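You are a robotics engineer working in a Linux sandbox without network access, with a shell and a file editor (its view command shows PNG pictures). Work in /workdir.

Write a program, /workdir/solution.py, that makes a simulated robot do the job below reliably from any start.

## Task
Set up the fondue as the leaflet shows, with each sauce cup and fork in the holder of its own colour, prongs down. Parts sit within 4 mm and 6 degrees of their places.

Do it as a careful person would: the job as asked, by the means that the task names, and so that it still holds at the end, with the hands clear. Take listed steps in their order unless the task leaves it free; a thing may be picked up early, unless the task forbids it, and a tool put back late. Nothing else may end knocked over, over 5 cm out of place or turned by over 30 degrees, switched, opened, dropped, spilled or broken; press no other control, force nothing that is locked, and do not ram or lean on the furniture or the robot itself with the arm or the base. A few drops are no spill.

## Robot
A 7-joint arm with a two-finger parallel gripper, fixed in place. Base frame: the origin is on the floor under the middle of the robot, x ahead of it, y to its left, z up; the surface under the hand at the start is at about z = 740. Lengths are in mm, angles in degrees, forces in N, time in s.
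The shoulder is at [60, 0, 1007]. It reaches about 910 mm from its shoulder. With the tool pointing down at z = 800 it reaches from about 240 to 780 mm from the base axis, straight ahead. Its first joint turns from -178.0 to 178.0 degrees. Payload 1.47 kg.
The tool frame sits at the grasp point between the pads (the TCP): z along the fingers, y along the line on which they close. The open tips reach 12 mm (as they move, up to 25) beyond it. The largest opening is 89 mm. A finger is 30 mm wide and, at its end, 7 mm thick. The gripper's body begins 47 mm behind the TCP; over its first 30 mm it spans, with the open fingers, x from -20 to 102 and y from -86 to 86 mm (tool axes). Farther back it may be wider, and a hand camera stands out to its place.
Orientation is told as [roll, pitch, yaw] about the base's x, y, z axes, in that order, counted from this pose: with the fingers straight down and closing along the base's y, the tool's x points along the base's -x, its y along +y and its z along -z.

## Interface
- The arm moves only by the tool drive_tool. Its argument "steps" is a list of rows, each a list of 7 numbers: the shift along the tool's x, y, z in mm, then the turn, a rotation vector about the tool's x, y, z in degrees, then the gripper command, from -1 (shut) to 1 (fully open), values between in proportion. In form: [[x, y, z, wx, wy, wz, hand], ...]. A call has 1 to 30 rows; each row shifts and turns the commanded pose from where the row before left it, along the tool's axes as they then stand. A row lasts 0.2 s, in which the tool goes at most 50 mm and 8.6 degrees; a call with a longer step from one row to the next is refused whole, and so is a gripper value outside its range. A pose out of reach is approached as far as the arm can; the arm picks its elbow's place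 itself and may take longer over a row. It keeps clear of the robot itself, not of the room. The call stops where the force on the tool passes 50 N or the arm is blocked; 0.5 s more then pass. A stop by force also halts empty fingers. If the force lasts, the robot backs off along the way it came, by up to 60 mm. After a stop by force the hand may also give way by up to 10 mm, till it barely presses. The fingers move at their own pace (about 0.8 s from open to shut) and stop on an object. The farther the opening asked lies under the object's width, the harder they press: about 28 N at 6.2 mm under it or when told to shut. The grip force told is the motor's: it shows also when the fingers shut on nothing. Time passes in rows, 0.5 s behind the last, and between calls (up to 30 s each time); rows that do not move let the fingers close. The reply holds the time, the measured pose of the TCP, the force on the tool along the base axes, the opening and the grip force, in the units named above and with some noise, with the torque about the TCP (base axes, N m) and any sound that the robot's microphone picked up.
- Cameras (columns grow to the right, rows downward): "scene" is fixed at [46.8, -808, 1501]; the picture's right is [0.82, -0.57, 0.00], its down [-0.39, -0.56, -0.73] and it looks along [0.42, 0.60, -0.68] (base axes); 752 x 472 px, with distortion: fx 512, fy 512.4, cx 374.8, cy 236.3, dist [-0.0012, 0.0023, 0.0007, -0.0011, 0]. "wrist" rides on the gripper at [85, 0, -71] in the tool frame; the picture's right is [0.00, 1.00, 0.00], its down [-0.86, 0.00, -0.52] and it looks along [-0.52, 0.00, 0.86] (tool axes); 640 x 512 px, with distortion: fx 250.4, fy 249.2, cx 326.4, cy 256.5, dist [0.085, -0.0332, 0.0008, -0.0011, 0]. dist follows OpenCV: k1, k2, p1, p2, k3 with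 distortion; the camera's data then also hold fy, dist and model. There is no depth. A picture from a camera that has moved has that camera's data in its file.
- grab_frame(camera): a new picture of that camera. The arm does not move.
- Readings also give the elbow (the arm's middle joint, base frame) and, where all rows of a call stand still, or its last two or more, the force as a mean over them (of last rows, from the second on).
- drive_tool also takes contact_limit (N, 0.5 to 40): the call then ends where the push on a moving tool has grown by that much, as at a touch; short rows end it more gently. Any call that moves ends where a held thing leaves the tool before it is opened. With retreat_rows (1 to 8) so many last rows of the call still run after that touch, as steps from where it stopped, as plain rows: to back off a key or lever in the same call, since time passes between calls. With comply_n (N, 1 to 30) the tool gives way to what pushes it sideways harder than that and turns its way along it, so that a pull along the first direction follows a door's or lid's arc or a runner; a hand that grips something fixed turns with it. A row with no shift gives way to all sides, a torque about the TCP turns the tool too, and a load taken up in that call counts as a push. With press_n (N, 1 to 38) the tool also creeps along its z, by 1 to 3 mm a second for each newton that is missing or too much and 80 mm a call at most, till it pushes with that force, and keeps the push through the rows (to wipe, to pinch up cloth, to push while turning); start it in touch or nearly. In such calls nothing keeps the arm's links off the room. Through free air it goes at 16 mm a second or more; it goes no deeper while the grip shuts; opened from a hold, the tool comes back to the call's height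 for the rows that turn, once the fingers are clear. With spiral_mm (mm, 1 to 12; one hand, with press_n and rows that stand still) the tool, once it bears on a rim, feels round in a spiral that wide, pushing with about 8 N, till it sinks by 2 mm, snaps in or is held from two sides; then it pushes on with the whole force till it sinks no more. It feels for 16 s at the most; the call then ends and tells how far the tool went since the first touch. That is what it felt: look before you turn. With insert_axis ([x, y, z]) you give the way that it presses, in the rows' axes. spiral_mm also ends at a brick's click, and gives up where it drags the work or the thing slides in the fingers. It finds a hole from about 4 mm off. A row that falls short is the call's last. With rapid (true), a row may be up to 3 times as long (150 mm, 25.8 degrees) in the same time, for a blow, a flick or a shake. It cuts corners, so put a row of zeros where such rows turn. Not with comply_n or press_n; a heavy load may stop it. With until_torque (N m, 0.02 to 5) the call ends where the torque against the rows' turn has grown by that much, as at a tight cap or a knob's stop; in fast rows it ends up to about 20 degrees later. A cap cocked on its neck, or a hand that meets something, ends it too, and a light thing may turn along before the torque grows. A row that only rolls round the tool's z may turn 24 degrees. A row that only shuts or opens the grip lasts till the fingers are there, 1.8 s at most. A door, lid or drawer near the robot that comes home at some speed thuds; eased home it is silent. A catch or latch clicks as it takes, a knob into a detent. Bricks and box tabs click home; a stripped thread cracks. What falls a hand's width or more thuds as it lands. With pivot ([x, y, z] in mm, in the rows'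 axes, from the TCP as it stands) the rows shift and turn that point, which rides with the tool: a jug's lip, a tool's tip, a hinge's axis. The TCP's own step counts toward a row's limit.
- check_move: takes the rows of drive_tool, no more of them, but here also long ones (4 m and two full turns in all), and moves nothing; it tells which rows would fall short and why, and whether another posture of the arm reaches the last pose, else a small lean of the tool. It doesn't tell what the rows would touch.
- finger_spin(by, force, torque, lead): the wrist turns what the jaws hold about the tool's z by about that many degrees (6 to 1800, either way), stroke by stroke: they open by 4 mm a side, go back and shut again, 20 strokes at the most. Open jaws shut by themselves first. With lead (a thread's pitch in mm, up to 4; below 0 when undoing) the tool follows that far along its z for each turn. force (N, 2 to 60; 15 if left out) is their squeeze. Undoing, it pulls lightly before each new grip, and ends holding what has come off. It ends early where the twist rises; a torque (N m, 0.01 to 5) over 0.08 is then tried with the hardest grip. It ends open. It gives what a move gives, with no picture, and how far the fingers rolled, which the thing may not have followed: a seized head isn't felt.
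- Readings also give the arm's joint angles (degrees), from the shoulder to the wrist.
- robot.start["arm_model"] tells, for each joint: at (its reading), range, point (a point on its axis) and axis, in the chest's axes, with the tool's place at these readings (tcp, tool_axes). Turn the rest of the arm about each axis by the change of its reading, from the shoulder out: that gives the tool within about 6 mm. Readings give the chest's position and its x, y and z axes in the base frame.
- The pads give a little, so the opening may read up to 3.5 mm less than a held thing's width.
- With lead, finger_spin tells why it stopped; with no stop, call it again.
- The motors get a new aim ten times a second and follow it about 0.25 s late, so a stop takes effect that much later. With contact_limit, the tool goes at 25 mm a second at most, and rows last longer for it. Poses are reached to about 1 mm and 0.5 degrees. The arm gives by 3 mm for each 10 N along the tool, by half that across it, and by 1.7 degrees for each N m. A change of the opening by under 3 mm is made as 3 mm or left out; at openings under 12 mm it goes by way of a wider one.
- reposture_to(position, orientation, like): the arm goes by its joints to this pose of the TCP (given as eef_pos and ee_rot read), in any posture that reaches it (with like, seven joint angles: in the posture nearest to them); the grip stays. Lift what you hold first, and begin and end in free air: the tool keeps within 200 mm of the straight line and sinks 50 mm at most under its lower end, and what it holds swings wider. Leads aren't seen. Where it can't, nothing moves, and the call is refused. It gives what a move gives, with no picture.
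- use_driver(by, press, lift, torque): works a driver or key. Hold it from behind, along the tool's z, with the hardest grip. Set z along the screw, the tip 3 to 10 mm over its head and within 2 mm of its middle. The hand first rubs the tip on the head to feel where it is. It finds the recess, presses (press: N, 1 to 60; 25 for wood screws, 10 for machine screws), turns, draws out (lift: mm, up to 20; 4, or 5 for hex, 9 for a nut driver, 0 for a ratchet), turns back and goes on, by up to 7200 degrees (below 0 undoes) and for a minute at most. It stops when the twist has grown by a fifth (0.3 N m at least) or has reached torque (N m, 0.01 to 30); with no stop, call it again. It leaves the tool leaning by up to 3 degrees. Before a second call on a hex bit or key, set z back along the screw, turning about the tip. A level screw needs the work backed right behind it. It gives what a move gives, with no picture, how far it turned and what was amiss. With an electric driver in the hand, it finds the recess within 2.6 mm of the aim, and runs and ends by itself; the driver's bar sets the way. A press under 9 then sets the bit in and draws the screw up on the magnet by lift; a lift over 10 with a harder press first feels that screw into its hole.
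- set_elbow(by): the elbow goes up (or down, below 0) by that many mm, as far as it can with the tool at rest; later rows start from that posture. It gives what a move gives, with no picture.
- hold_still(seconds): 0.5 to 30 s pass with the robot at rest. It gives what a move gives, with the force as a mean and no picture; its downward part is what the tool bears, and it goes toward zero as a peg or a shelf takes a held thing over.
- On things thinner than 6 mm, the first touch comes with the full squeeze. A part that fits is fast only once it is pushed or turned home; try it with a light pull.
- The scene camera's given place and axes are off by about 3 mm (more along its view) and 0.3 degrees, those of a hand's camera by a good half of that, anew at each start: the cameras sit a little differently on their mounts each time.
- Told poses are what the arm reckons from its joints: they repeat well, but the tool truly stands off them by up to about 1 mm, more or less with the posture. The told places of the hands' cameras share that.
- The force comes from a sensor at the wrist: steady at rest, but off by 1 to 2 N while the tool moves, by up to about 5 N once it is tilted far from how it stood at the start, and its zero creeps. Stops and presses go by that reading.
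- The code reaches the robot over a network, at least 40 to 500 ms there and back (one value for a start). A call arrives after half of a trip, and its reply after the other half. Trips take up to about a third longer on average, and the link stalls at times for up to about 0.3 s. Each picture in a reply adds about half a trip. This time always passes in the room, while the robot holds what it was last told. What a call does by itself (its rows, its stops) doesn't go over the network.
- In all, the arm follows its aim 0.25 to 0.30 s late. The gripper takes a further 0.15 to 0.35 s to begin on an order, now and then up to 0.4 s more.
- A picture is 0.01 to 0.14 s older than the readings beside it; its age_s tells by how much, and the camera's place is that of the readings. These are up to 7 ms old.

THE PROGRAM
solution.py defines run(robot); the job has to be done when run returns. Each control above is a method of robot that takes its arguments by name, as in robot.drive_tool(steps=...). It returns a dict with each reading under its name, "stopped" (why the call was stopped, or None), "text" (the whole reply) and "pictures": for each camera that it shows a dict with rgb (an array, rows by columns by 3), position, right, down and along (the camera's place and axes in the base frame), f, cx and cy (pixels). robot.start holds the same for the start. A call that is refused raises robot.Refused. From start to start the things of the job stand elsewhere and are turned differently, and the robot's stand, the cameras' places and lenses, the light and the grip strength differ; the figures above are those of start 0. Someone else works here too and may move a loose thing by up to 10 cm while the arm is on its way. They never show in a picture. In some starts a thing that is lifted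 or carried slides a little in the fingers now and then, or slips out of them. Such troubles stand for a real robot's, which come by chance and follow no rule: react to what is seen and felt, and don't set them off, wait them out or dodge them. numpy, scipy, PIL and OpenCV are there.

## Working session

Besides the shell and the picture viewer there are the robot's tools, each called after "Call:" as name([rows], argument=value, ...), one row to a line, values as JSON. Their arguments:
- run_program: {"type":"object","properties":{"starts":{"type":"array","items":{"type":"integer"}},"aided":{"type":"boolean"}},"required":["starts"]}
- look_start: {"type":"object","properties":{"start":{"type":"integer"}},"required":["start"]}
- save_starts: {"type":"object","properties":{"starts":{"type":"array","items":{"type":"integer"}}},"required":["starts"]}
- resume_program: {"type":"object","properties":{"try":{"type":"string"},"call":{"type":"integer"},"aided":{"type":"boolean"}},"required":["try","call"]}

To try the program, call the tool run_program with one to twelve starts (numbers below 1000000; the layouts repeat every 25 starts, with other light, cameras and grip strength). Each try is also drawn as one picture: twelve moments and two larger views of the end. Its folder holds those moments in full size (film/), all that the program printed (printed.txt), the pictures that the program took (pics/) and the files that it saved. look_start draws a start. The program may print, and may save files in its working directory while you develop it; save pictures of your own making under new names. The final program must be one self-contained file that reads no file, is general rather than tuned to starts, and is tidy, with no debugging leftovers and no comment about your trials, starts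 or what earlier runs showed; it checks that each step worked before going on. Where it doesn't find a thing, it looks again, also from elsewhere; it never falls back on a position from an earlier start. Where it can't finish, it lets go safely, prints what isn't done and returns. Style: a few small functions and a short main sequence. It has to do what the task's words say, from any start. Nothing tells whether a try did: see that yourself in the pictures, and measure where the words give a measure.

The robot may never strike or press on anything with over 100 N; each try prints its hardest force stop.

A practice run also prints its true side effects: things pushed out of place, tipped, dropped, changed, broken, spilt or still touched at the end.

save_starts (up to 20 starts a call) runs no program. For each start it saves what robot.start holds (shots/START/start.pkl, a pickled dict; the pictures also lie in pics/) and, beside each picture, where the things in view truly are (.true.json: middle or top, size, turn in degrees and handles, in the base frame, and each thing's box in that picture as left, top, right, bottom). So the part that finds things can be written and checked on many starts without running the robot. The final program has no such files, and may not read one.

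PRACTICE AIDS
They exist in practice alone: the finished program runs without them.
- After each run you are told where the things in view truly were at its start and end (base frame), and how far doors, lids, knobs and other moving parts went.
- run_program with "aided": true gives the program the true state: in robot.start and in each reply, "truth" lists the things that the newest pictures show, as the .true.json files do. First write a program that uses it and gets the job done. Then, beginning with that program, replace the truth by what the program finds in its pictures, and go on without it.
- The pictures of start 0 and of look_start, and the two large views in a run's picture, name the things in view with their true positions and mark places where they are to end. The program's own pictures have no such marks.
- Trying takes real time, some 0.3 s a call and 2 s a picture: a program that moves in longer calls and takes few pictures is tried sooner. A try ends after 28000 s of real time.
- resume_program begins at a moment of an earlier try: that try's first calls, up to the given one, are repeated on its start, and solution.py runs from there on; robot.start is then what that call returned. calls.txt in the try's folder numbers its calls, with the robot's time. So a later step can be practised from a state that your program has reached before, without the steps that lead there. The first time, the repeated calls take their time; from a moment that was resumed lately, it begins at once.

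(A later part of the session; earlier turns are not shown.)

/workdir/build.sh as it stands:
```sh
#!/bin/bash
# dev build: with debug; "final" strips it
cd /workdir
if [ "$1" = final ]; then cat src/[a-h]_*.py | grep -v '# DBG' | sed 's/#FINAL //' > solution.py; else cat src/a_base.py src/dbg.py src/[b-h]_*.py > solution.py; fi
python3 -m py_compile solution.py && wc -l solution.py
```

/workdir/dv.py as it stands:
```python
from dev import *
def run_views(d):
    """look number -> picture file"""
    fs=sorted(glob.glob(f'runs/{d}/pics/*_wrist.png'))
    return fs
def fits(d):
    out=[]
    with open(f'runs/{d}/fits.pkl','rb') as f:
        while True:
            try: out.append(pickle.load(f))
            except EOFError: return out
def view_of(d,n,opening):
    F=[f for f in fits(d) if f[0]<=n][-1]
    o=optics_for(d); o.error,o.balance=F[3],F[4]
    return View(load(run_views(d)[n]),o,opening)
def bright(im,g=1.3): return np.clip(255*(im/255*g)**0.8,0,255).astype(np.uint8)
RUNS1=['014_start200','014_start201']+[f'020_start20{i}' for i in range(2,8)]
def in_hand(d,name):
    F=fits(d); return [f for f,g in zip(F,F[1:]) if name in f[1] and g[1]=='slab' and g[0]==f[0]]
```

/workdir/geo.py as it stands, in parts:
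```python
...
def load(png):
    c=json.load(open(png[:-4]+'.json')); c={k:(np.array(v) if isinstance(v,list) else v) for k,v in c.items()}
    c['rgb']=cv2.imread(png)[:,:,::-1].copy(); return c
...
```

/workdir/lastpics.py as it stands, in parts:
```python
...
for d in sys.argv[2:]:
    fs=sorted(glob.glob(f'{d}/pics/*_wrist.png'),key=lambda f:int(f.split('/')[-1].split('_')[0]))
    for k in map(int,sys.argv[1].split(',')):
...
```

View /workdir/v/b.png

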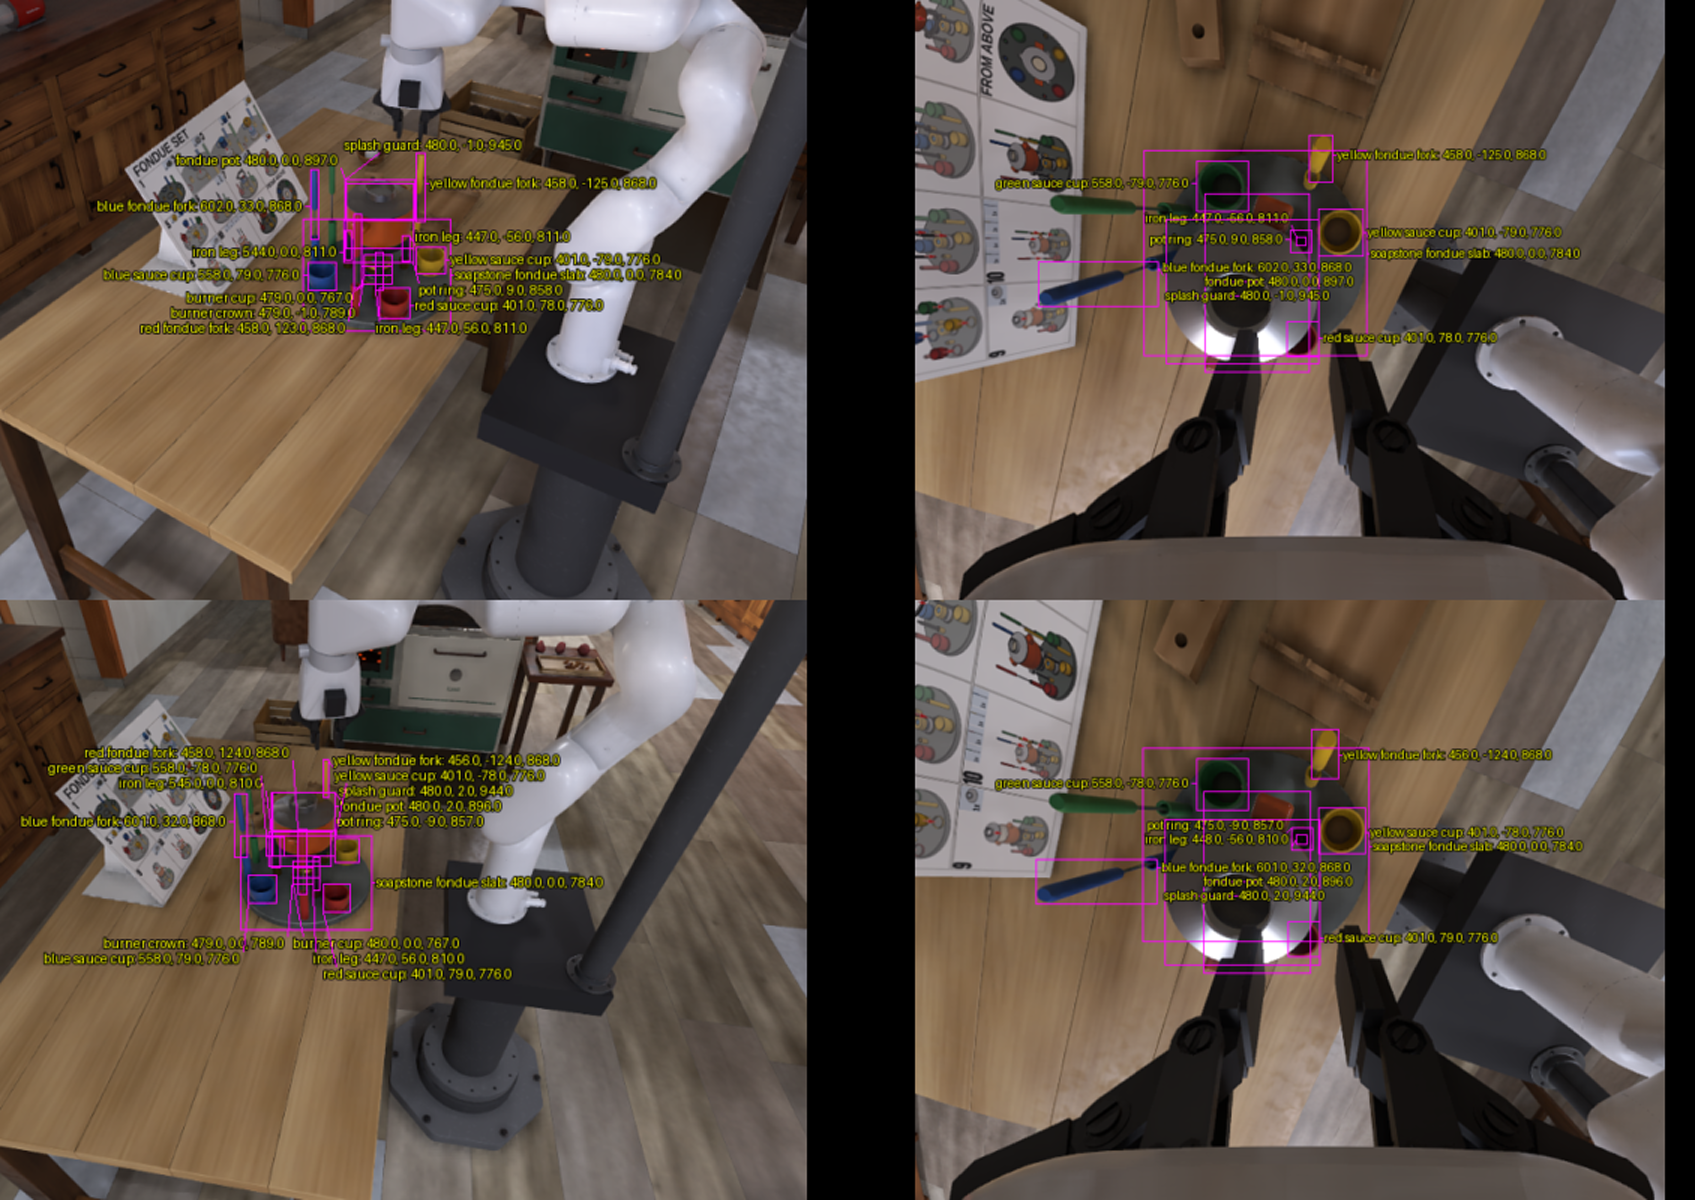

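Call:
run_program(starts=[610,611,612,613,614], aided=false)

```text
start 610: the program ran to its end; ended at 894 s after 526 calls; force stops 0; side effects: none; picture: runs/060_start610/film.png
truly, at the start (base frame, mm): soapstone fondue slab middle [462.0, -122.0, 784.0], turned -90.0 degrees; burner cup middle [672.0, 168.0, 749.0], turned -8.0 degrees; fuel tin middle [659.0, 35.0, 756.0], turned -114.0 degrees; burner crown middle [570.0, 188.0, 748.0], turned 163.0 degrees; iron leg middle [633.0, -369.0, 798.0], turned -69.0 degrees; iron leg middle [651.0, -416.0, 798.0], turned -69.0 degrees; iron leg middle [669.0, -462.0, 798.0], turned -69.0 degrees; pot ring middle [409.0, 310.0, 748.0], turned 69.0 degrees; fondue pot middle [392.0, 116.0, 777.0], turned 3.0 degrees; splash guard middle [707.0, 306.0, 756.0], turned -141.0 degrees; green sauce cup middle [546.0, -615.0, 758.0], turned -121.0 degrees; red sauce cup middle [317.0, -470.0, 758.0], turned 82.0 degrees; blue sauce cup middle [346.0, -568.0, 758.0], turned -52.0 degrees; yellow sauce cup middle [340.0, -706.0, 758.0], turned -75.0 degrees; blue fondue fork middle [438.0, -449.0, 762.0], turned 3.0 degrees; yellow fondue fork middle [480.0, -447.0, 762.0], turned 3.0 degrees
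truly, at the end (base frame, mm): soapstone fondue slab middle [462.0, -123.0, 784.0], turned -90.0 degrees; burner cup middle [462.0, -123.0, 767.0], turned -17.0 degrees; iron leg middle [429.0, -179.0, 810.0], turned -53.0 degrees; iron leg middle [430.0, -66.0, 810.0], turned -31.0 degrees; pot ring middle [457.0, -114.0, 857.0], turned 30.0 degrees; fondue pot middle [462.0, -122.0, 896.0], turned -90.0 degrees; splash guard middle [462.0, -123.0, 944.0], turned 176.0 degrees; green sauce cup middle [540.0, -202.0, 776.0], turned -55.0 degrees; red sauce cup middle [384.0, -44.0, 776.0], turned 138.0 degrees; blue sauce cup middle [541.0, -45.0, 776.0], turned -8.0 degrees; yellow sauce cup middle [383.0, -201.0, 776.0], turned -39.0 degrees; blue fondue fork middle [584.0, -90.0, 868.0], turned -79.0 degrees; yellow fondue fork middle [441.0, -246.0, 868.0], turned 75.0 degrees; red fondue fork middle [442.0, -1.0, 868.0], turned -61.0 degrees; green fondue fork middle [584.0, -155.0, 868.0], turned 75.0 degrees
The fondue is set up.

start 611: the program ran to its end; ended at 858 s after 478 calls; force stops 0; side effects: none; picture: runs/060_start611/film.png
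truly, at the start (base frame, mm): soapstone fondue slab middle [444.0, 314.0, 784.0], turned -43.0 degrees; burner cup middle [382.0, 699.0, 749.0], turned 128.0 degrees; fuel tin middle [488.0, 558.0, 756.0], turned -71.0 degrees; burner crown middle [310.0, 570.0, 748.0], turned -38.0 degrees; iron leg middle [718.0, 257.0, 798.0], turned -25.0 degrees; iron leg middle [764.0, 236.0, 798.0], turned -25.0 degrees; iron leg middle [809.0, 215.0, 798.0], turned -25.0 degrees; pot ring middle [33.0, 607.0, 748.0], turned -79.0 degrees; fondue pot middle [191.0, 434.0, 777.0], turned 50.0 degrees; splash guard middle [199.0, 724.0, 756.0], turned 66.0 degrees; green sauce cup middle [483.0, 80.0, 758.0], turned -45.0 degrees; red sauce cup middle [508.0, -11.0, 758.0], turned -59.0 degrees; blue sauce cup middle [590.0, -48.0, 758.0], turned -12.0 degrees; yellow sauce cup middle [639.0, -138.0, 758.0], turned 16.0 degrees; blue fondue fork middle [639.0, 45.0, 762.0], turned 43.0 degrees; yellow fondue fork middle [670.0, 74.0, 762.0], turned 43.0 degrees
truly, at the end (base frame, mm): soapstone fondue slab middle [444.0, 314.0, 784.0], turned -43.0 degrees; burner cup middle [444.0, 314.0, 767.0], turned -6.0 degrees; burner crown middle [443.0, 315.0, 789.0], turned -67.0 degrees; iron leg middle [463.0, 253.0, 811.0], turned -8.0 degrees; iron leg middle [381.0, 329.0, 810.0], turned 32.0 degrees; pot ring middle [452.0, 322.0, 857.0], turned -43.0 degrees; fondue pot middle [445.0, 316.0, 896.0], turned -43.0 degrees; splash guard middle [445.0, 315.0, 944.0], turned 22.0 degrees; green sauce cup middle [555.0, 317.0, 776.0], turned 13.0 degrees; red sauce cup middle [333.0, 311.0, 776.0], turned 24.0 degrees; yellow sauce cup middle [446.0, 203.0, 776.0], turned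 48.0 degrees; blue fondue fork middle [505.0, 426.0, 868.0], turned -31.0 degrees; yellow fondue fork middle [519.0, 212.0, 868.0], turned 121.0 degrees; red fondue fork middle [340.0, 384.0, 868.0], turned -2.0 degrees; green fondue fork middle [552.0, 381.0, 868.0], turned 110.0 degrees
The fondue is set up.

start 612: the program ran to its end; ended at 879 s after 492 calls; force stops 0; side effects: none; picture: runs/060_start612/film.png
truly, at the start (base frame, mm): soapstone fondue slab middle [511.0, -44.0, 784.0], turned -92.0 degrees; burner cup middle [614.0, 163.0, 749.0], turned -81.0 degrees; fuel tin middle [730.0, 272.0, 756.0], turned 57.0 degrees; burner crown middle [570.0, 332.0, 748.0], turned 92.0 degrees; iron leg middle [670.0, -304.0, 798.0], turned -96.0 degrees; iron leg middle [665.0, -354.0, 798.0], turned -96.0 degrees; iron leg middle [660.0, -404.0, 798.0], turned -96.0 degrees; pot ring middle [406.0, 425.0, 748.0], turned -45.0 degrees; fondue pot middle [416.0, 227.0, 777.0], turned 2.0 degrees; splash guard middle [669.0, 456.0, 756.0], turned 100.0 degrees; green sauce cup middle [356.0, -248.0, 758.0], turned -91.0 degrees; red sauce cup middle [348.0, -323.0, 758.0], turned -90.0 degrees; blue sauce cup middle [315.0, -401.0, 758.0], turned -33.0 degrees; yellow sauce cup middle [368.0, -569.0, 758.0], turned -172.0 degrees; blue fondue fork middle [439.0, -381.0, 762.0], turned 7.0 degrees; yellow fondue fork middle [480.0, -375.0, 762.0], turned 7.0 degrees
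truly, at the end (base frame, mm): soapstone fondue slab middle [511.0, -44.0, 784.0], turned -92.0 degrees; burner cup middle [511.0, -43.0, 767.0], turned -94.0 degrees; burner crown middle [511.0, -43.0, 789.0], turned 56.0 degrees; iron leg middle [478.0, -101.0, 811.0], turned -104.0 degrees; iron leg middle [481.0, 12.0, 811.0], turned -14.0 degrees; iron leg middle [576.0, -47.0, 810.0], turned -42.0 degrees; pot ring middle [522.0, -46.0, 858.0], turned -92.0 degrees; fondue pot middle [511.0, -46.0, 897.0], turned -91.0 degrees; splash guard middle [512.0, -46.0, 945.0], turned 71.0 degrees; green sauce cup middle [587.0, -124.0, 776.0], turned -44.0 degrees; red sauce cup middle [435.0, 38.0, 776.0], turned -27.0 degrees; blue sauce cup middle [593.0, 32.0, 776.0], turned 35.0 degrees; yellow sauce cup middle [431.0, -119.0, 776.0], turned -139.0 degrees; blue fondue fork middle [634.0, -15.0, 868.0], turned -78.0 degrees; yellow fondue fork middle [484.0, -167.0, 868.0], turned 75.0 degrees; red fondue fork middle [494.0, 82.0, 868.0], turned -44.0 degrees
iron leg: the iron leg is not in the fingers
The fondue is set up.

start 613: the program ran to its end; ended at 1553 s after 734 calls; force stops 0; side effects: none; picture: runs/060_start613/film.png
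truly, at the start (base frame, mm): soapstone fondue slab middle [480.0, -50.0, 784.0], turned -90.0 degrees; burner cup middle [692.0, 96.0, 749.0], turned -91.0 degrees; fuel tin middle [580.0, 158.0, 756.0], turned 82.0 degrees; burner crown middle [684.0, 215.0, 748.0], turned 75.0 degrees; iron leg middle [671.0, -310.0, 798.0], turned -105.0 degrees; iron leg middle [657.0, -359.0, 798.0], turned -105.0 degrees; iron leg middle [644.0, -407.0, 798.0], turned -105.0 degrees; pot ring middle [381.0, 411.0, 748.0], turned 152.0 degrees; fondue pot middle [400.0, 231.0, 777.0], turned -6.0 degrees; splash guard middle [574.0, 415.0, 756.0], turned -62.0 degrees; green sauce cup middle [344.0, -248.0, 758.0], turned -98.0 degrees; red sauce cup middle [342.0, -332.0, 758.0], turned -86.0 degrees; blue sauce cup middle [353.0, -415.0, 758.0], turned -74.0 degrees; yellow sauce cup middle [449.0, -581.0, 758.0], turned -139.0 degrees; blue fondue fork middle [444.0, -379.0, 762.0], turned -10.0 degrees; yellow fondue fork middle [486.0, -386.0, 762.0], turned -10.0 degrees
truly, at the end (base frame, mm): soapstone fondue slab middle [480.0, -50.0, 784.0], turned -90.0 degrees; burner cup middle [479.0, -50.0, 767.0], turned -132.0 degrees; fuel tin middle [480.0, -50.0, 778.0], turned 62.0 degrees; burner crown middle [479.0, -50.0, 789.0], turned 49.0 degrees; iron leg middle [545.0, -50.0, 810.0], turned -16.0 degrees; iron leg middle [447.0, 6.0, 810.0], turned -23.0 degrees; iron leg middle [447.0, -106.0, 810.0], turned -82.0 degrees; pot ring middle [475.0, -59.0, 857.0], turned 150.0 degrees; fondue pot middle [480.0, -49.0, 896.0], turned -90.0 degrees; splash guard middle [480.0, -49.0, 944.0], turned -101.0 degrees; green sauce cup middle [558.0, -129.0, 776.0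], turned -43.0 degrees; red sauce cup middle [401.0, 29.0, 776.0], turned -29.0 degrees; blue sauce cup middle [558.0, 28.0, 776.0], turned -31.0 degrees; yellow sauce cup middle [401.0, -129.0, 776.0], turned -84.0 degrees; blue fondue fork middle [601.0, -18.0, 868.0], turned -78.0 degrees; yellow fondue fork middle [460.0, -171.0, 868.0], turned 75.0 degrees
burner cup: the burner cup is not in the fingers
burner crown: stopped in row 11: the held thing left the tool; the commanded pose is now the measured one
red fondue fork: there was no room to grip the red fondue fork
red fondue fork: there was no room to grip the red fondue fork
red fondue fork: there is no free way for the arm
red fondue fork: there is no free way for the arm
red fondue fork: there is no free way for the arm
red fondue fork: there is no free way for the arm
red fondue fork: there is no free way for the arm
red fondue fork: there was no room to grip the red fondue fork
red fondue fork: there is no free way for the arm
red fondue fork: there is no free way for the arm
red fondue fork: there is no free way for the arm
Stopped: the red fondue fork could not be seated
Not done: red fondue fork, green fondue fork

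start 614: the program ran to its end; ended at 1050 s after 555 calls; force stops 0; side effects: none; picture: runs/060_start614/film.png
truly, at the start (base frame, mm): soapstone fondue slab middle [486.0, -42.0, 784.0], turned -92.0 degrees; burner cup middle [675.0, 164.0, 749.0], turned -64.0 degrees; fuel tin middle [813.0, 219.0, 756.0], turned -164.0 degrees; burner crown middle [579.0, 214.0, 748.0], turned -18.0 degrees; iron leg middle [659.0, -250.0, 798.0], turned -78.0 degrees; iron leg middle [670.0, -299.0, 798.0], turned -78.0 degrees; iron leg middle [680.0, -348.0, 798.0], turned -78.0 degrees; pot ring middle [433.0, 395.0, 748.0], turned -103.0 degrees; fondue pot middle [383.0, 199.0, 777.0], turned -5.0 degrees; splash guard middle [633.0, 395.0, 756.0], turned -23.0 degrees; green sauce cup middle [342.0, -237.0, 758.0], turned -84.0 degrees; red sauce cup middle [366.0, -324.0, 758.0], turned -75.0 degrees; blue sauce cup middle [360.0, -415.0, 758.0], turned 171.0 degrees; yellow sauce cup middle [350.0, -605.0, 758.0], turned 129.0 degrees; blue fondue fork middle [456.0, -343.0, 762.0], turned -1.0 degrees; yellow fondue fork middle [498.0, -343.0, 762.0], turned -1.0 degrees
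truly, at the end (base frame, mm): soapstone fondue slab middle [486.0, -42.0, 784.0], turned -92.0 degrees; burner cup middle [485.0, -42.0, 767.0], turned -79.0 degrees; burner crown middle [486.0, -42.0, 789.0], turned -40.0 degrees; iron leg middle [550.0, -45.0, 811.0], turned -20.0 degrees; iron leg middle [451.0, -99.0, 811.0], turned -64.0 degrees; pot ring middle [495.0, -44.0, 858.0], turned -91.0 degrees; fondue pot middle [485.0, -43.0, 897.0], turned -91.0 degrees; splash guard middle [485.0, -43.0, 945.0], turned -62.0 degrees; green sauce cup middle [562.0, -123.0, 776.0], turned -35.0 degrees; red sauce cup middle [410.0, 39.0, 776.0], turned -29.0 degrees; blue sauce cup middle [568.0, 34.0, 776.0], turned -142.0 degrees; yellow sauce cup middle [405.0, -118.0, 776.0], turned 164.0 degrees; blue fondue fork middle [611.0, -13.0, 868.0], turned -73.0 degrees; yellow fondue fork middle [460.0, -166.0, 868.0], turned 74.0 degrees; red fondue fork middle [469.0, 82.0, 868.0], turned -32.0 degrees; green fondue fork middle [608.0, -80.0, 868.0], turned 75.0 degrees
The fondue is set up.
```

View /workdir/runs/060_start613/film.png

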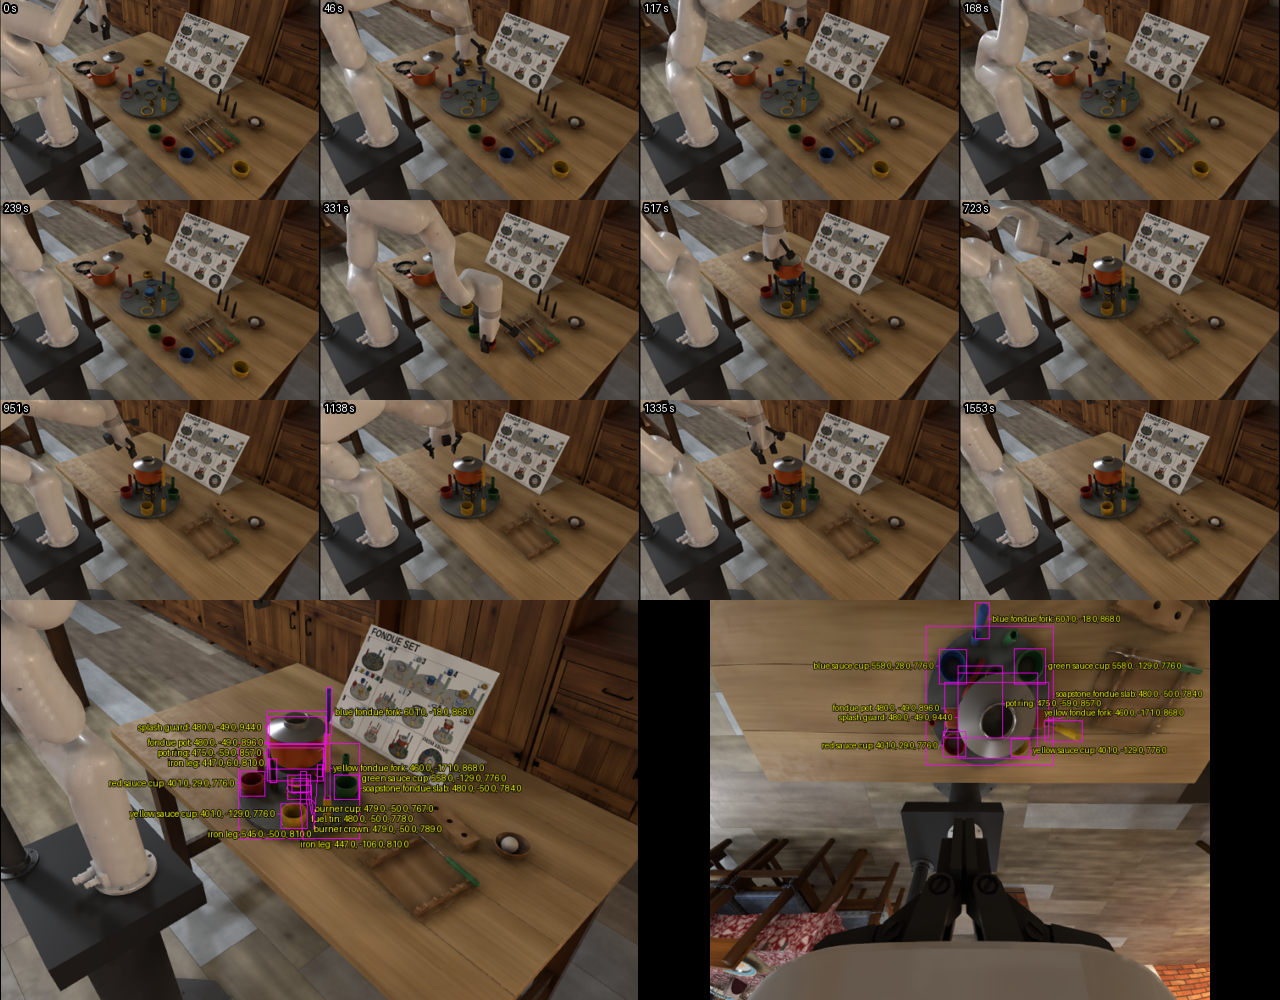

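```bash
cd /workdir && head -3 runs/060_start613/calls.txt | cut -c1-200; awk '$1+0>=380' runs/060_start613/calls.txt | cut -c1-110 | grep -n "" | sed -n '1,6p'; ls runs/060_start613/pics | grep png | tr '\n' ' ' | sed 's/_wrist.png//g'; cat mont.py; cat mkrestore.py; cat mkexp.sh
```

```text
1 1.6 s drive_tool
2 5.2 s reposture_to
3 8.6 s drive_tool
1:380 671.1 s drive_tool
2:381 671.1 s grab_frame
3:382 676.7 s drive_tool
4:383 676.8 s grab_frame
5:384 677.9 s drive_tool
6:385 678.8 s set_elbow
000_scene.png 000 005 008 010 013 017 021 023 026 029 032 045 047 050 056 058 061 063 067 074 077 082 085 088 094 096 102 104 108 114 121 124 126 131 133 135 138 141 147 150 155 157 162 167 170 175 177 180 186 189 195 197 200 206 208 213 216 219 224 226 232 234 237 242 245 250 252 255 261 263 268 270 275 280 283 289 291 294 300 304 309 311 314 319 323 328 330 334 340 343 348 350 353 359 363 369 375 381 385 388 390 394 400 405 411 417 420 423 425 430 436 440 445 459 464 478 483 497 503 506 510 514 517 519 522 524 526 528 538 540 542 545 548 550 553 562 565 567 570 573 575 578 580 582 584 589 591 593 596 598 600 603 605 607 609 614 616 618 621 623 625 628 630 632 634 639 641 643 646 648 650 653 655 657 659 664 666 668 671 673 675 677 680 682 684 689 691 693 696 698 700 702 704 707 709 718 720 722 725 727 729 731 734 736 738 743 745 747 750 752 754 756 758 760 763 768 770 772 775 777 779 781 783 785 787 import sys, cv2, numpy as np
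def mont(files, out, cols=3, scale=1.0):
    ims=[cv2.imread(f) if isinstance(f,str) else f for f in files]
    ims=[cv2.resize(i,None,fx=scale,fy=scale,interpolation=cv2.INTER_AREA if scale<1 else cv2.INTER_CUBIC) for i in ims]
    h=max(i.shape[0] for i in ims); w=max(i.shape[1] for i in ims)
    rows=(len(ims)+cols-1)//cols
    M=np.zeros((rows*h,cols*w,3),np.uint8)
    for k,i in enumerate(ims):
        M[k//cols*h:k//cols*h+i.shape[0],k%cols*w:k%cols*w+i.shape[1]]=i
    cv2.imwrite(out,M)
if __name__=='__main__':
    mont(sys.argv[4:],sys.argv[1],int(sys.argv[2]),float(sys.argv[3]))
# writes restore.py: a Bench as it stood in a run, for resumed experiments
import sys
from dv import *
d=sys.argv[1]; n=int(d.split('start')[1])
S=pickle.load(open(f'shots/{n%25}/start.pkl','rb'))
F=fits(d)
keep={k:S[k] for k in ('arm_model','chest position','eef_pos','ee_rot','joint angles','opening','stopped','time_s','ft_force')}
keep['pictures']={'wrist':{k:list(map(float,S['pictures']['wrist'][k])) for k in ('position','right','down','along')}}
slabs=[f[2] for f in F if f[1]=='slab'][-9:]
slab=np.median(slabs,0); slab=shift(*slab[:2,3],740)@turn(z=bearing(slab[:3,0]))
first_={}
for f in F: first_.setdefault(f[1],f[2])
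out=f'''

def restore(robot, seated=99):
    class R: start = {keep!r}
    b = Bench(R); b.robot = b.arm.robot = robot; b.arm.read(robot.start); b.arm.aim = b.arm.pose
    b.optics.error = np.array({F[-1][3].tolist()}); b.optics.balance = np.array({F[-1][4].tolist()})
    b.slab.pose = np.array({slab.tolist()})
    first_ = { {k:v.tolist() for k,v in first_.items()}!r}
    for t in b.others: t.pose = np.array(first_[t.name]) if t.name in first_ else None
    for i, p in enumerate(b.parts):
        p.pose = np.array(first_[p.name])
        if p.mount is not None: p.berth = put(p.pose, p.mount)
        if i < seated: p.pose, p.done = b.slab.pose @ p.seat, True
    return b
'''
open('restore.py','w').write(out)
#!/bin/bash
# builds solution.py from the sources with another run()
cd /workdir; cat src/a_base.py src/dbg.py src/[b-h]_*.py $1 > solution.py; python3 -m py_compile solution.py
```

```bash
cd /workdir && R=runs/060_start613; python3 mont.py v/a.png 4 0.75 $(for n in 506 510 514 517 519 522 524 526 538 540 553 562; do echo $R/pics/${n}_wrist.png; done); awk '$1+0>=440 && $1+0<=530' $R/calls.txt | tr '\n' ';' | sed 's/ s / /g; s/drive_tool/d/g; s/grab_frame/G/g'
```

```text
440 810.9 d;441 812.5 d;442 814.1 d;443 814.9 d;444 821.5 d;445 823.1 d;446 824.8 d;447 825.5 d;448 832.1 d;449 833.7 d;450 835.4 d;451 835.4 G;452 836.8 d;453 843.4 d;454 844.4 d;455 845.9 d;456 848.0 hold_still;457 848.0 G;458 849.6 d;459 851.7 hold_still;460 851.8 G;461 852.7 d;462 854.4 d;463 854.4 G;464 855.4 d;465 856.6 set_elbow;466 861.8 d;467 861.9 G;468 863.6 set_elbow;469 867.3 d;470 867.3 G;471 871.0 d;472 871.1 G;473 874.1 d;474 880.8 d;475 880.9 G;476 884.6 d;477 884.7 G;478 888.4 d;479 888.4 G;480 896.1 d;481 896.2 G;482 900.2 d;483 906.7 d;484 907.5 d;485 909.3 d;486 911.0 d;487 912.3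 d;488 913.1 d;489 917.5 d;490 917.6 G;491 921.3 d;492 921.4 G;493 925.1 d;494 925.2 G;495 928.2 d;496 934.6 d;497 934.7 G;498 935.7 set_elbow;499 939.4 d;500 939.5 G;501 943.2 d;502 943.2 G;503 951.1 d;504 951.2 G;505 955.7 d;506 962.2 d;507 962.9 d;508 964.5 d;509 966.3 d;510 967.4 d;511 968.3 set_elbow;512 972.7 d;513 972.8 G;514 973.9 set_elbow;515 977.5 d;516 977.6 G;517 981.3 d;518 981.4 G;519 984.6 d;520 991.1 d;521 991.2 G;522 992.3 set_elbow;523 996.0 d;524 996.0 G;525 999.8 d;526 999.8 G;527 1010.9 d;528 1010.9 G;529 1014.6 d;530 1014.7 G;
```

View /workdir/v/a.png

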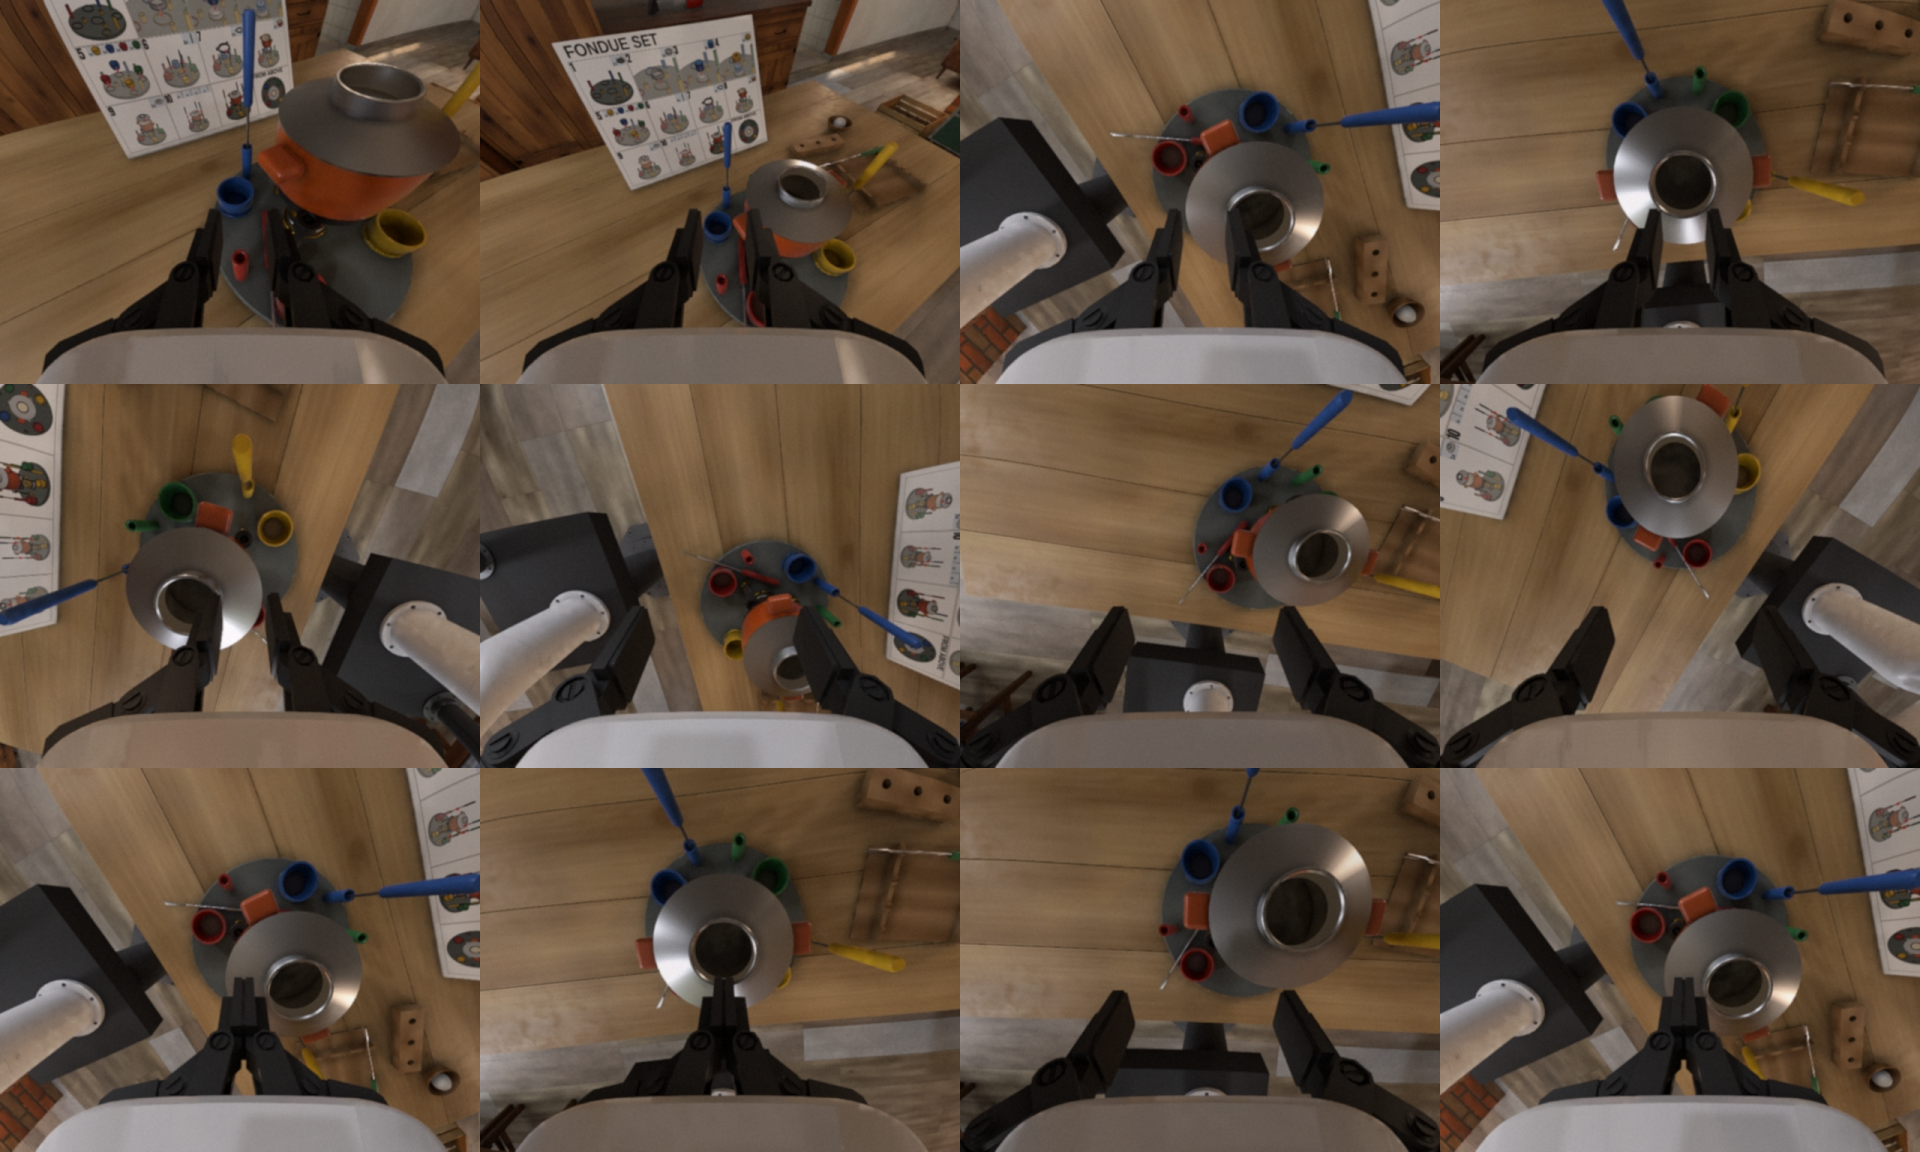

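```bash
cd /workdir && R=runs/060_start613; python3 mont.py v/a.png 4 0.75 $(for n in 423 425 430 436 440 445 459 464 478 483 497 503; do echo $R/pics/${n}_wrist.png; done); awk '$1+0>=380 && $1+0<=455' $R/calls.txt | tr '\n' ';' | sed 's/ s / /g; s/drive_tool/d/g; s/grab_frame/G/g'; echo; for n in 425 430 436 440 445 459 464 478 483 497 503; do python3 -c "
import json;d=json.load(open('$R/pics/${n}_wrist.json'));print($n,d.get('position'),d.get('along'))"; done
```

```text
380 671.1 d;381 671.1 G;382 676.7 d;383 676.8 G;384 677.9 d;385 678.8 set_elbow;386 683.3 d;387 683.4 G;388 684.4 d;389 686.6 d;390 688.0 d;391 689.0 d;392 689.8 d;393 689.9 G;394 691.5 set_elbow;395 698.4 d;396 703.1 d;397 703.2 G;398 704.5 d;399 711.1 d;400 712.7 d;401 714.3 d;402 714.4 G;403 716.1 d;404 722.8 d;405 724.6 d;406 726.2 d;407 727.0 d;408 733.6 d;409 735.2 d;410 736.8 d;411 737.6 d;412 744.2 d;413 745.8 d;414 747.4 d;415 747.5 G;416 748.9 d;417 755.5 d;418 757.1 d;419 758.8 d;420 758.8 G;421 760.3 d;422 766.9 d;423 768.7 d;424 770.3 d;425 771.1 d;426 777.7 d;427 779.3 d;428 780.9 d;429 781.7 d;430 788.3 d;431 789.9 d;432 791.5 d;433 791.5 G;434 793.0 d;435 799.6 d;436 801.1 d;437 802.8 d;438 802.8 G;439 804.3 d;440 810.9 d;441 812.5 d;442 814.1 d;443 814.9 d;444 821.5 d;445 823.1 d;446 824.8 d;447 825.5 d;448 832.1 d;449 833.7 d;450 835.4 d;451 835.4 G;452 836.8 d;453 843.4 d;454 844.4 d;455 845.9 d;
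425 [533.8, -307.2, 1089.8] [-0.1674, 0.0996, -0.9808]
430 [504.0, -532.5, 862.0] [0.1157, 0.714, -0.6905]
436 [502.7, -535.4, 858.3] [0.1071, 0.7129, -0.6931]
440 [418.3, 96.6, 1119.0] [0.3726, -0.2168, -0.9023]
445 [414.7, 97.4, 1117.7] [0.3835, -0.2264, -0.8954]
459 [402.1, 103.0, 1112.9] [0.482, -0.2797, -0.8303]
464 [406.5, 102.4, 1111.8] [0.4705, -0.2705, -0.8399]
478 [402.4, 103.3, 1108.1] [0.483, -0.2696, -0.8331]
483 [409.3, 100.0, 1109.7] [0.4744, -0.2775, -0.8354]
497 [404.1, 105.3, 1106.4] [0.501, -0.2835, -0.8177]
503 [406.3, 98.8, 1017.5] [0.5082, -0.2904, -0.8107]
```

View /workdir/v/a.png

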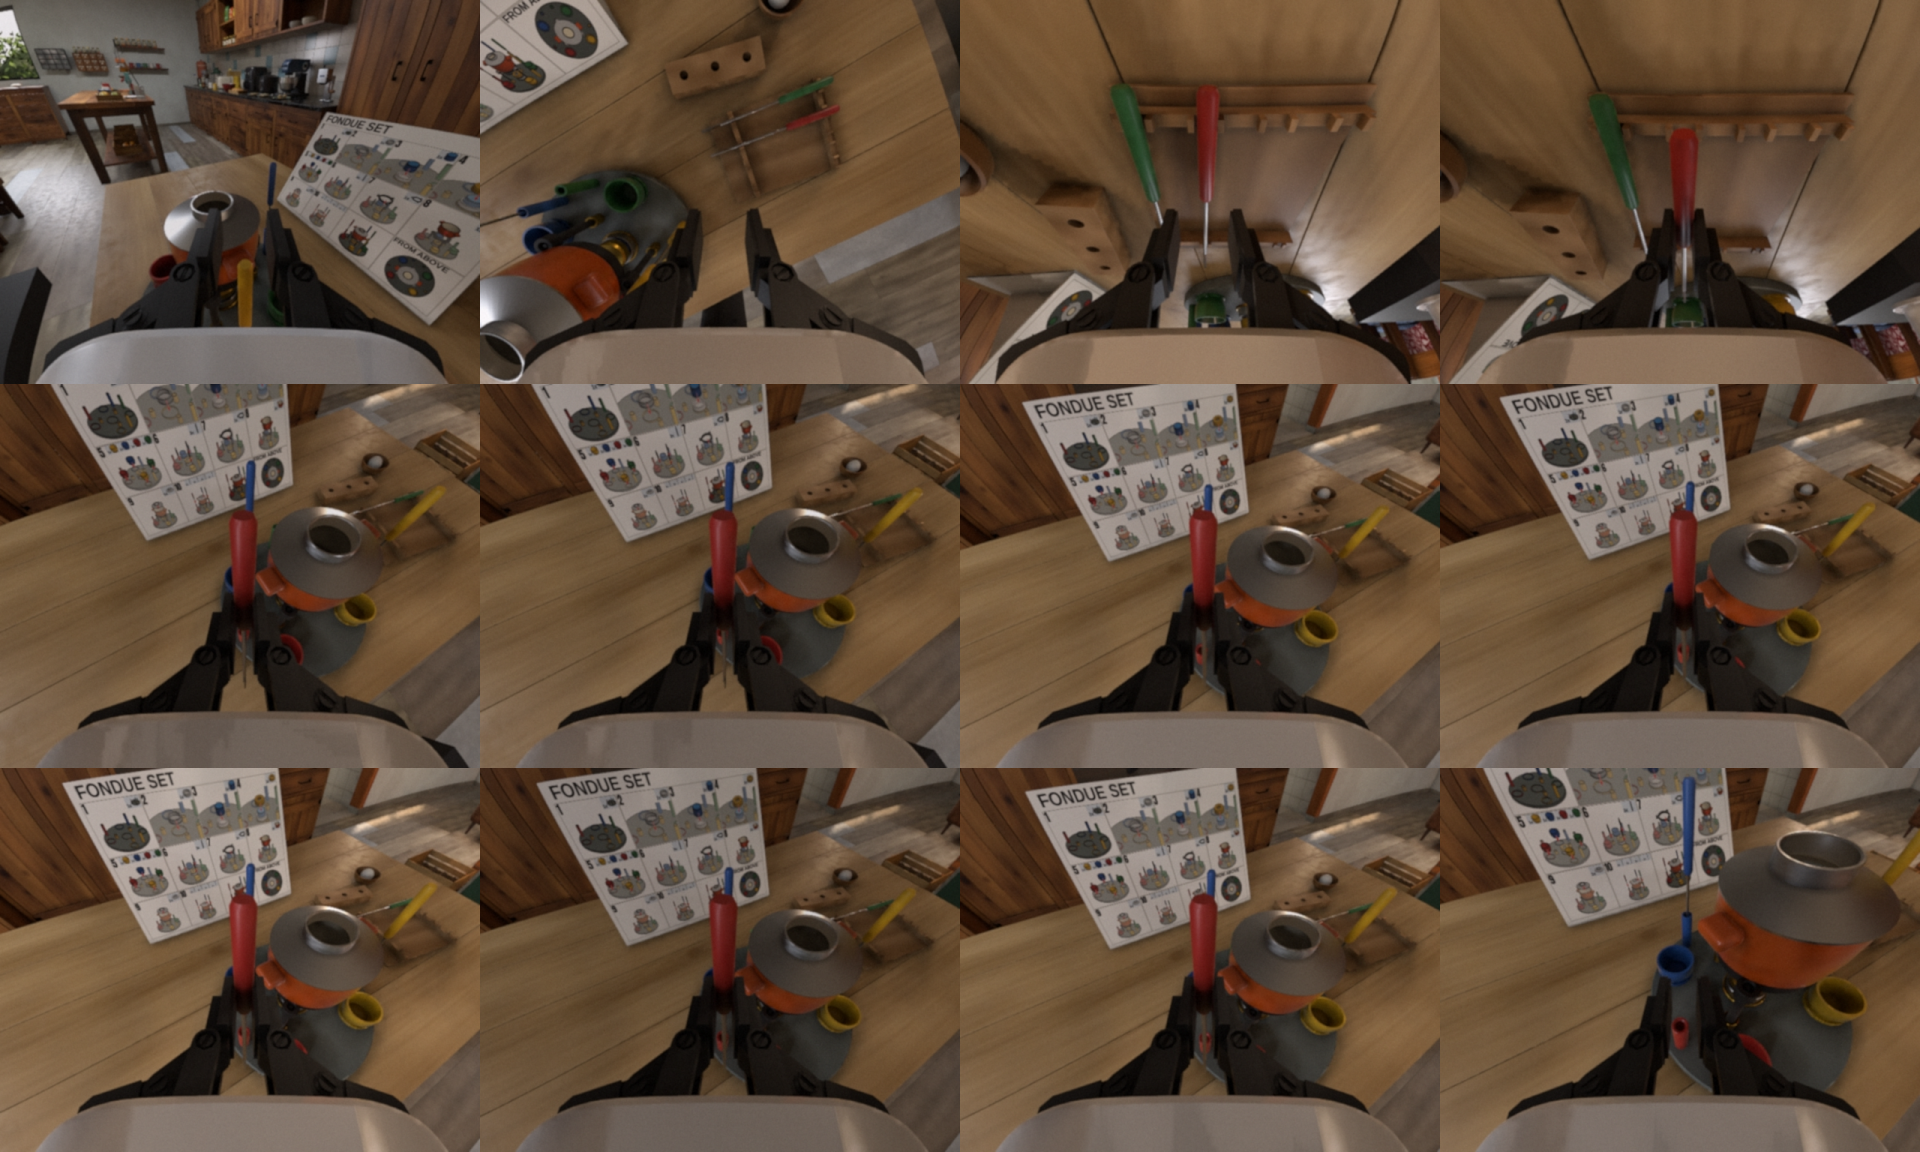

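```bash
cd /workdir; ./build.sh; cat dv.py | head -60; cat story.sh
```

```text
1520 solution.py
from dev import *
def run_views(d):
    """look number -> picture file"""
    fs=sorted(glob.glob(f'runs/{d}/pics/*_wrist.png'))
    return fs
def fits(d):
    out=[]
    with open(f'runs/{d}/fits.pkl','rb') as f:
        while True:
            try: out.append(pickle.load(f))
            except EOFError: return out
def view_of(d,n,opening):
    F=[f for f in fits(d) if f[0]<=n][-1]
    o=optics_for(d); o.error,o.balance=F[3],F[4]
    return View(load(run_views(d)[n]),o,opening)
def bright(im,g=1.3): return np.clip(255*(im/255*g)**0.8,0,255).astype(np.uint8)
RUNS1=['014_start200','014_start201']+[f'020_start20{i}' for i in range(2,8)]
def in_hand(d,name):
    F=fits(d); return [f for f,g in zip(F,F[1:]) if name in f[1] and g[1]=='slab' and g[0]==f[0]]
#!/bin/bash
# story.sh NNN: one line per attempt
for d in runs/$1*; do echo; echo == $d; grep -E "^PART|NOTE (mov|sho|sla|dou)|  plan|DROP|TROUBLE|  spot .* (170|80|800) |confirm|feel|passed its" $d/log.txt | python3 -c "
import sys,re
out=[];part=''
for l in sys.stdin:
    l=re.sub(' +',' ',l).strip(); w=l.split()
    if w[0]=='PART': out.append([w[1][:3]+' '+w[-1][:4]+':']); continue
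    if not out: out.append([''])
    if w[0]=='spot':
        m=re.match(r'spot .*? (\d+) (\d+) \[(.*?)\]( err \[(.*)\] tilt (.*))?',l); sc=sorted(map(float,m[3].split(',')))
        s=f'S{m[2]}({sc[-1]:.2f}'+(f' e{max(abs(float(x)) for x in m[5].split()):.0f} t{float(m[6].split(\"/\")[0]):.0f}/{m[6].split(\"/\")[1]})' if m[4] else ')')
    elif w[0]=='plan': m=re.search(r'(\S+) \[(.*)\]',l); s=f'p{float(m[1]):.0f}[{m[2]}]'
    elif w[0]=='TROUBLE': s='!'+l.replace('TROUBLE','').replace('has to be laid down and taken anew','LAY').replace(' the ',' ')[-26:]
    elif w[0]=='confirm': m=re.search(r'TRUE \[(.*)\] tilt (\S+)',l); s='C'+(f'{max(abs(float(x)) for x in m[1].split()):.0f}/{m[2]}' if m else '')
    elif w[0]=='feel': s=f'f{float(w[-1]):.0f}'
    elif w[0]=='read': s='FORCE'
    elif w[1]=='moved':
        m=re.findall(r'\[(.*?)\]',l); a,b=[list(map(float,x.split(','))) for x in m]; s=f'mv:{w[2][:3]}{w[3][:4]}{sum((p-q)**2 for p,q in zip(a,b))**.5:.0f}'
    elif w[0]=='DROP': s='DROP'
    else: s=w[1]
    out[-1].append(s)
line=''
for o in out:
    t=' '.join(o)
    if re.fullmatch(r'.*: p\d\[\d\] f-?\d C[0-3]?(/\d)?',t): print('.',end='')
    else: print('\n'+t[:$2+0 or 260],end='')
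"; done
```

Call:
run_program(starts=[613], aided=true)

```text
start 613: the program ran to its end; ended at 962 s after 520 calls; force stops 0; side effects: none; picture: runs/061_start613/film.png
truly, at the start (base frame, mm): soapstone fondue slab middle [480.0, -50.0, 784.0], turned -90.0 degrees; burner cup middle [692.0, 96.0, 749.0], turned -91.0 degrees; fuel tin middle [580.0, 158.0, 756.0], turned 82.0 degrees; burner crown middle [684.0, 215.0, 748.0], turned 75.0 degrees; iron leg middle [671.0, -310.0, 798.0], turned -105.0 degrees; iron leg middle [657.0, -359.0, 798.0], turned -105.0 degrees; iron leg middle [644.0, -407.0, 798.0], turned -105.0 degrees; pot ring middle [381.0, 411.0, 748.0], turned 152.0 degrees; fondue pot middle [400.0, 231.0, 777.0], turned -6.0 degrees; splash guard middle [574.0, 415.0, 756.0], turned -62.0 degrees; green sauce cup middle [344.0, -248.0, 758.0], turned -98.0 degrees; red sauce cup middle [342.0, -332.0, 758.0], turned -86.0 degrees; blue sauce cup middle [353.0, -415.0, 758.0], turned -74.0 degrees; yellow sauce cup middle [449.0, -581.0, 758.0], turned -139.0 degrees; blue fondue fork middle [444.0, -379.0, 762.0], turned -10.0 degrees; yellow fondue fork middle [486.0, -386.0, 762.0], turned -10.0 degrees
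truly, at the end (base frame, mm): soapstone fondue slab middle [480.0, -50.0, 784.0], turned -90.0 degrees; burner cup middle [480.0, -50.0, 767.0], turned -124.0 degrees; fuel tin middle [479.0, -50.0, 778.0], turned 61.0 degrees; burner crown middle [479.0, -50.0, 789.0], turned 65.0 degrees; iron leg middle [545.0, -50.0, 810.0], turned -27.0 degrees; iron leg middle [447.0, 6.0, 810.0], turned -28.0 degrees; iron leg middle [447.0, -106.0, 810.0], turned -82.0 degrees; pot ring middle [475.0, -59.0, 857.0], turned 150.0 degrees; fondue pot middle [480.0, -50.0, 896.0], turned -90.0 degrees; splash guard middle [480.0, -50.0, 944.0], turned -100.0 degrees; green sauce cup middle [559.0, -129.0, 776.0], turned -22.0 degrees; red sauce cup middle [401.0, 28.0, 776.0], turned -21.0 degrees; blue sauce cup middle [558.0, 29.0, 776.0], turned -44.0 degrees; yellow sauce cup middle [402.0, -128.0, 776.0], turned -89.0 degrees; blue fondue fork middle [601.0, -17.0, 868.0], turned -73.0 degrees; yellow fondue fork middle [461.0, -171.0, 868.0], turned 73.0 degrees
The fondue is set up.
```

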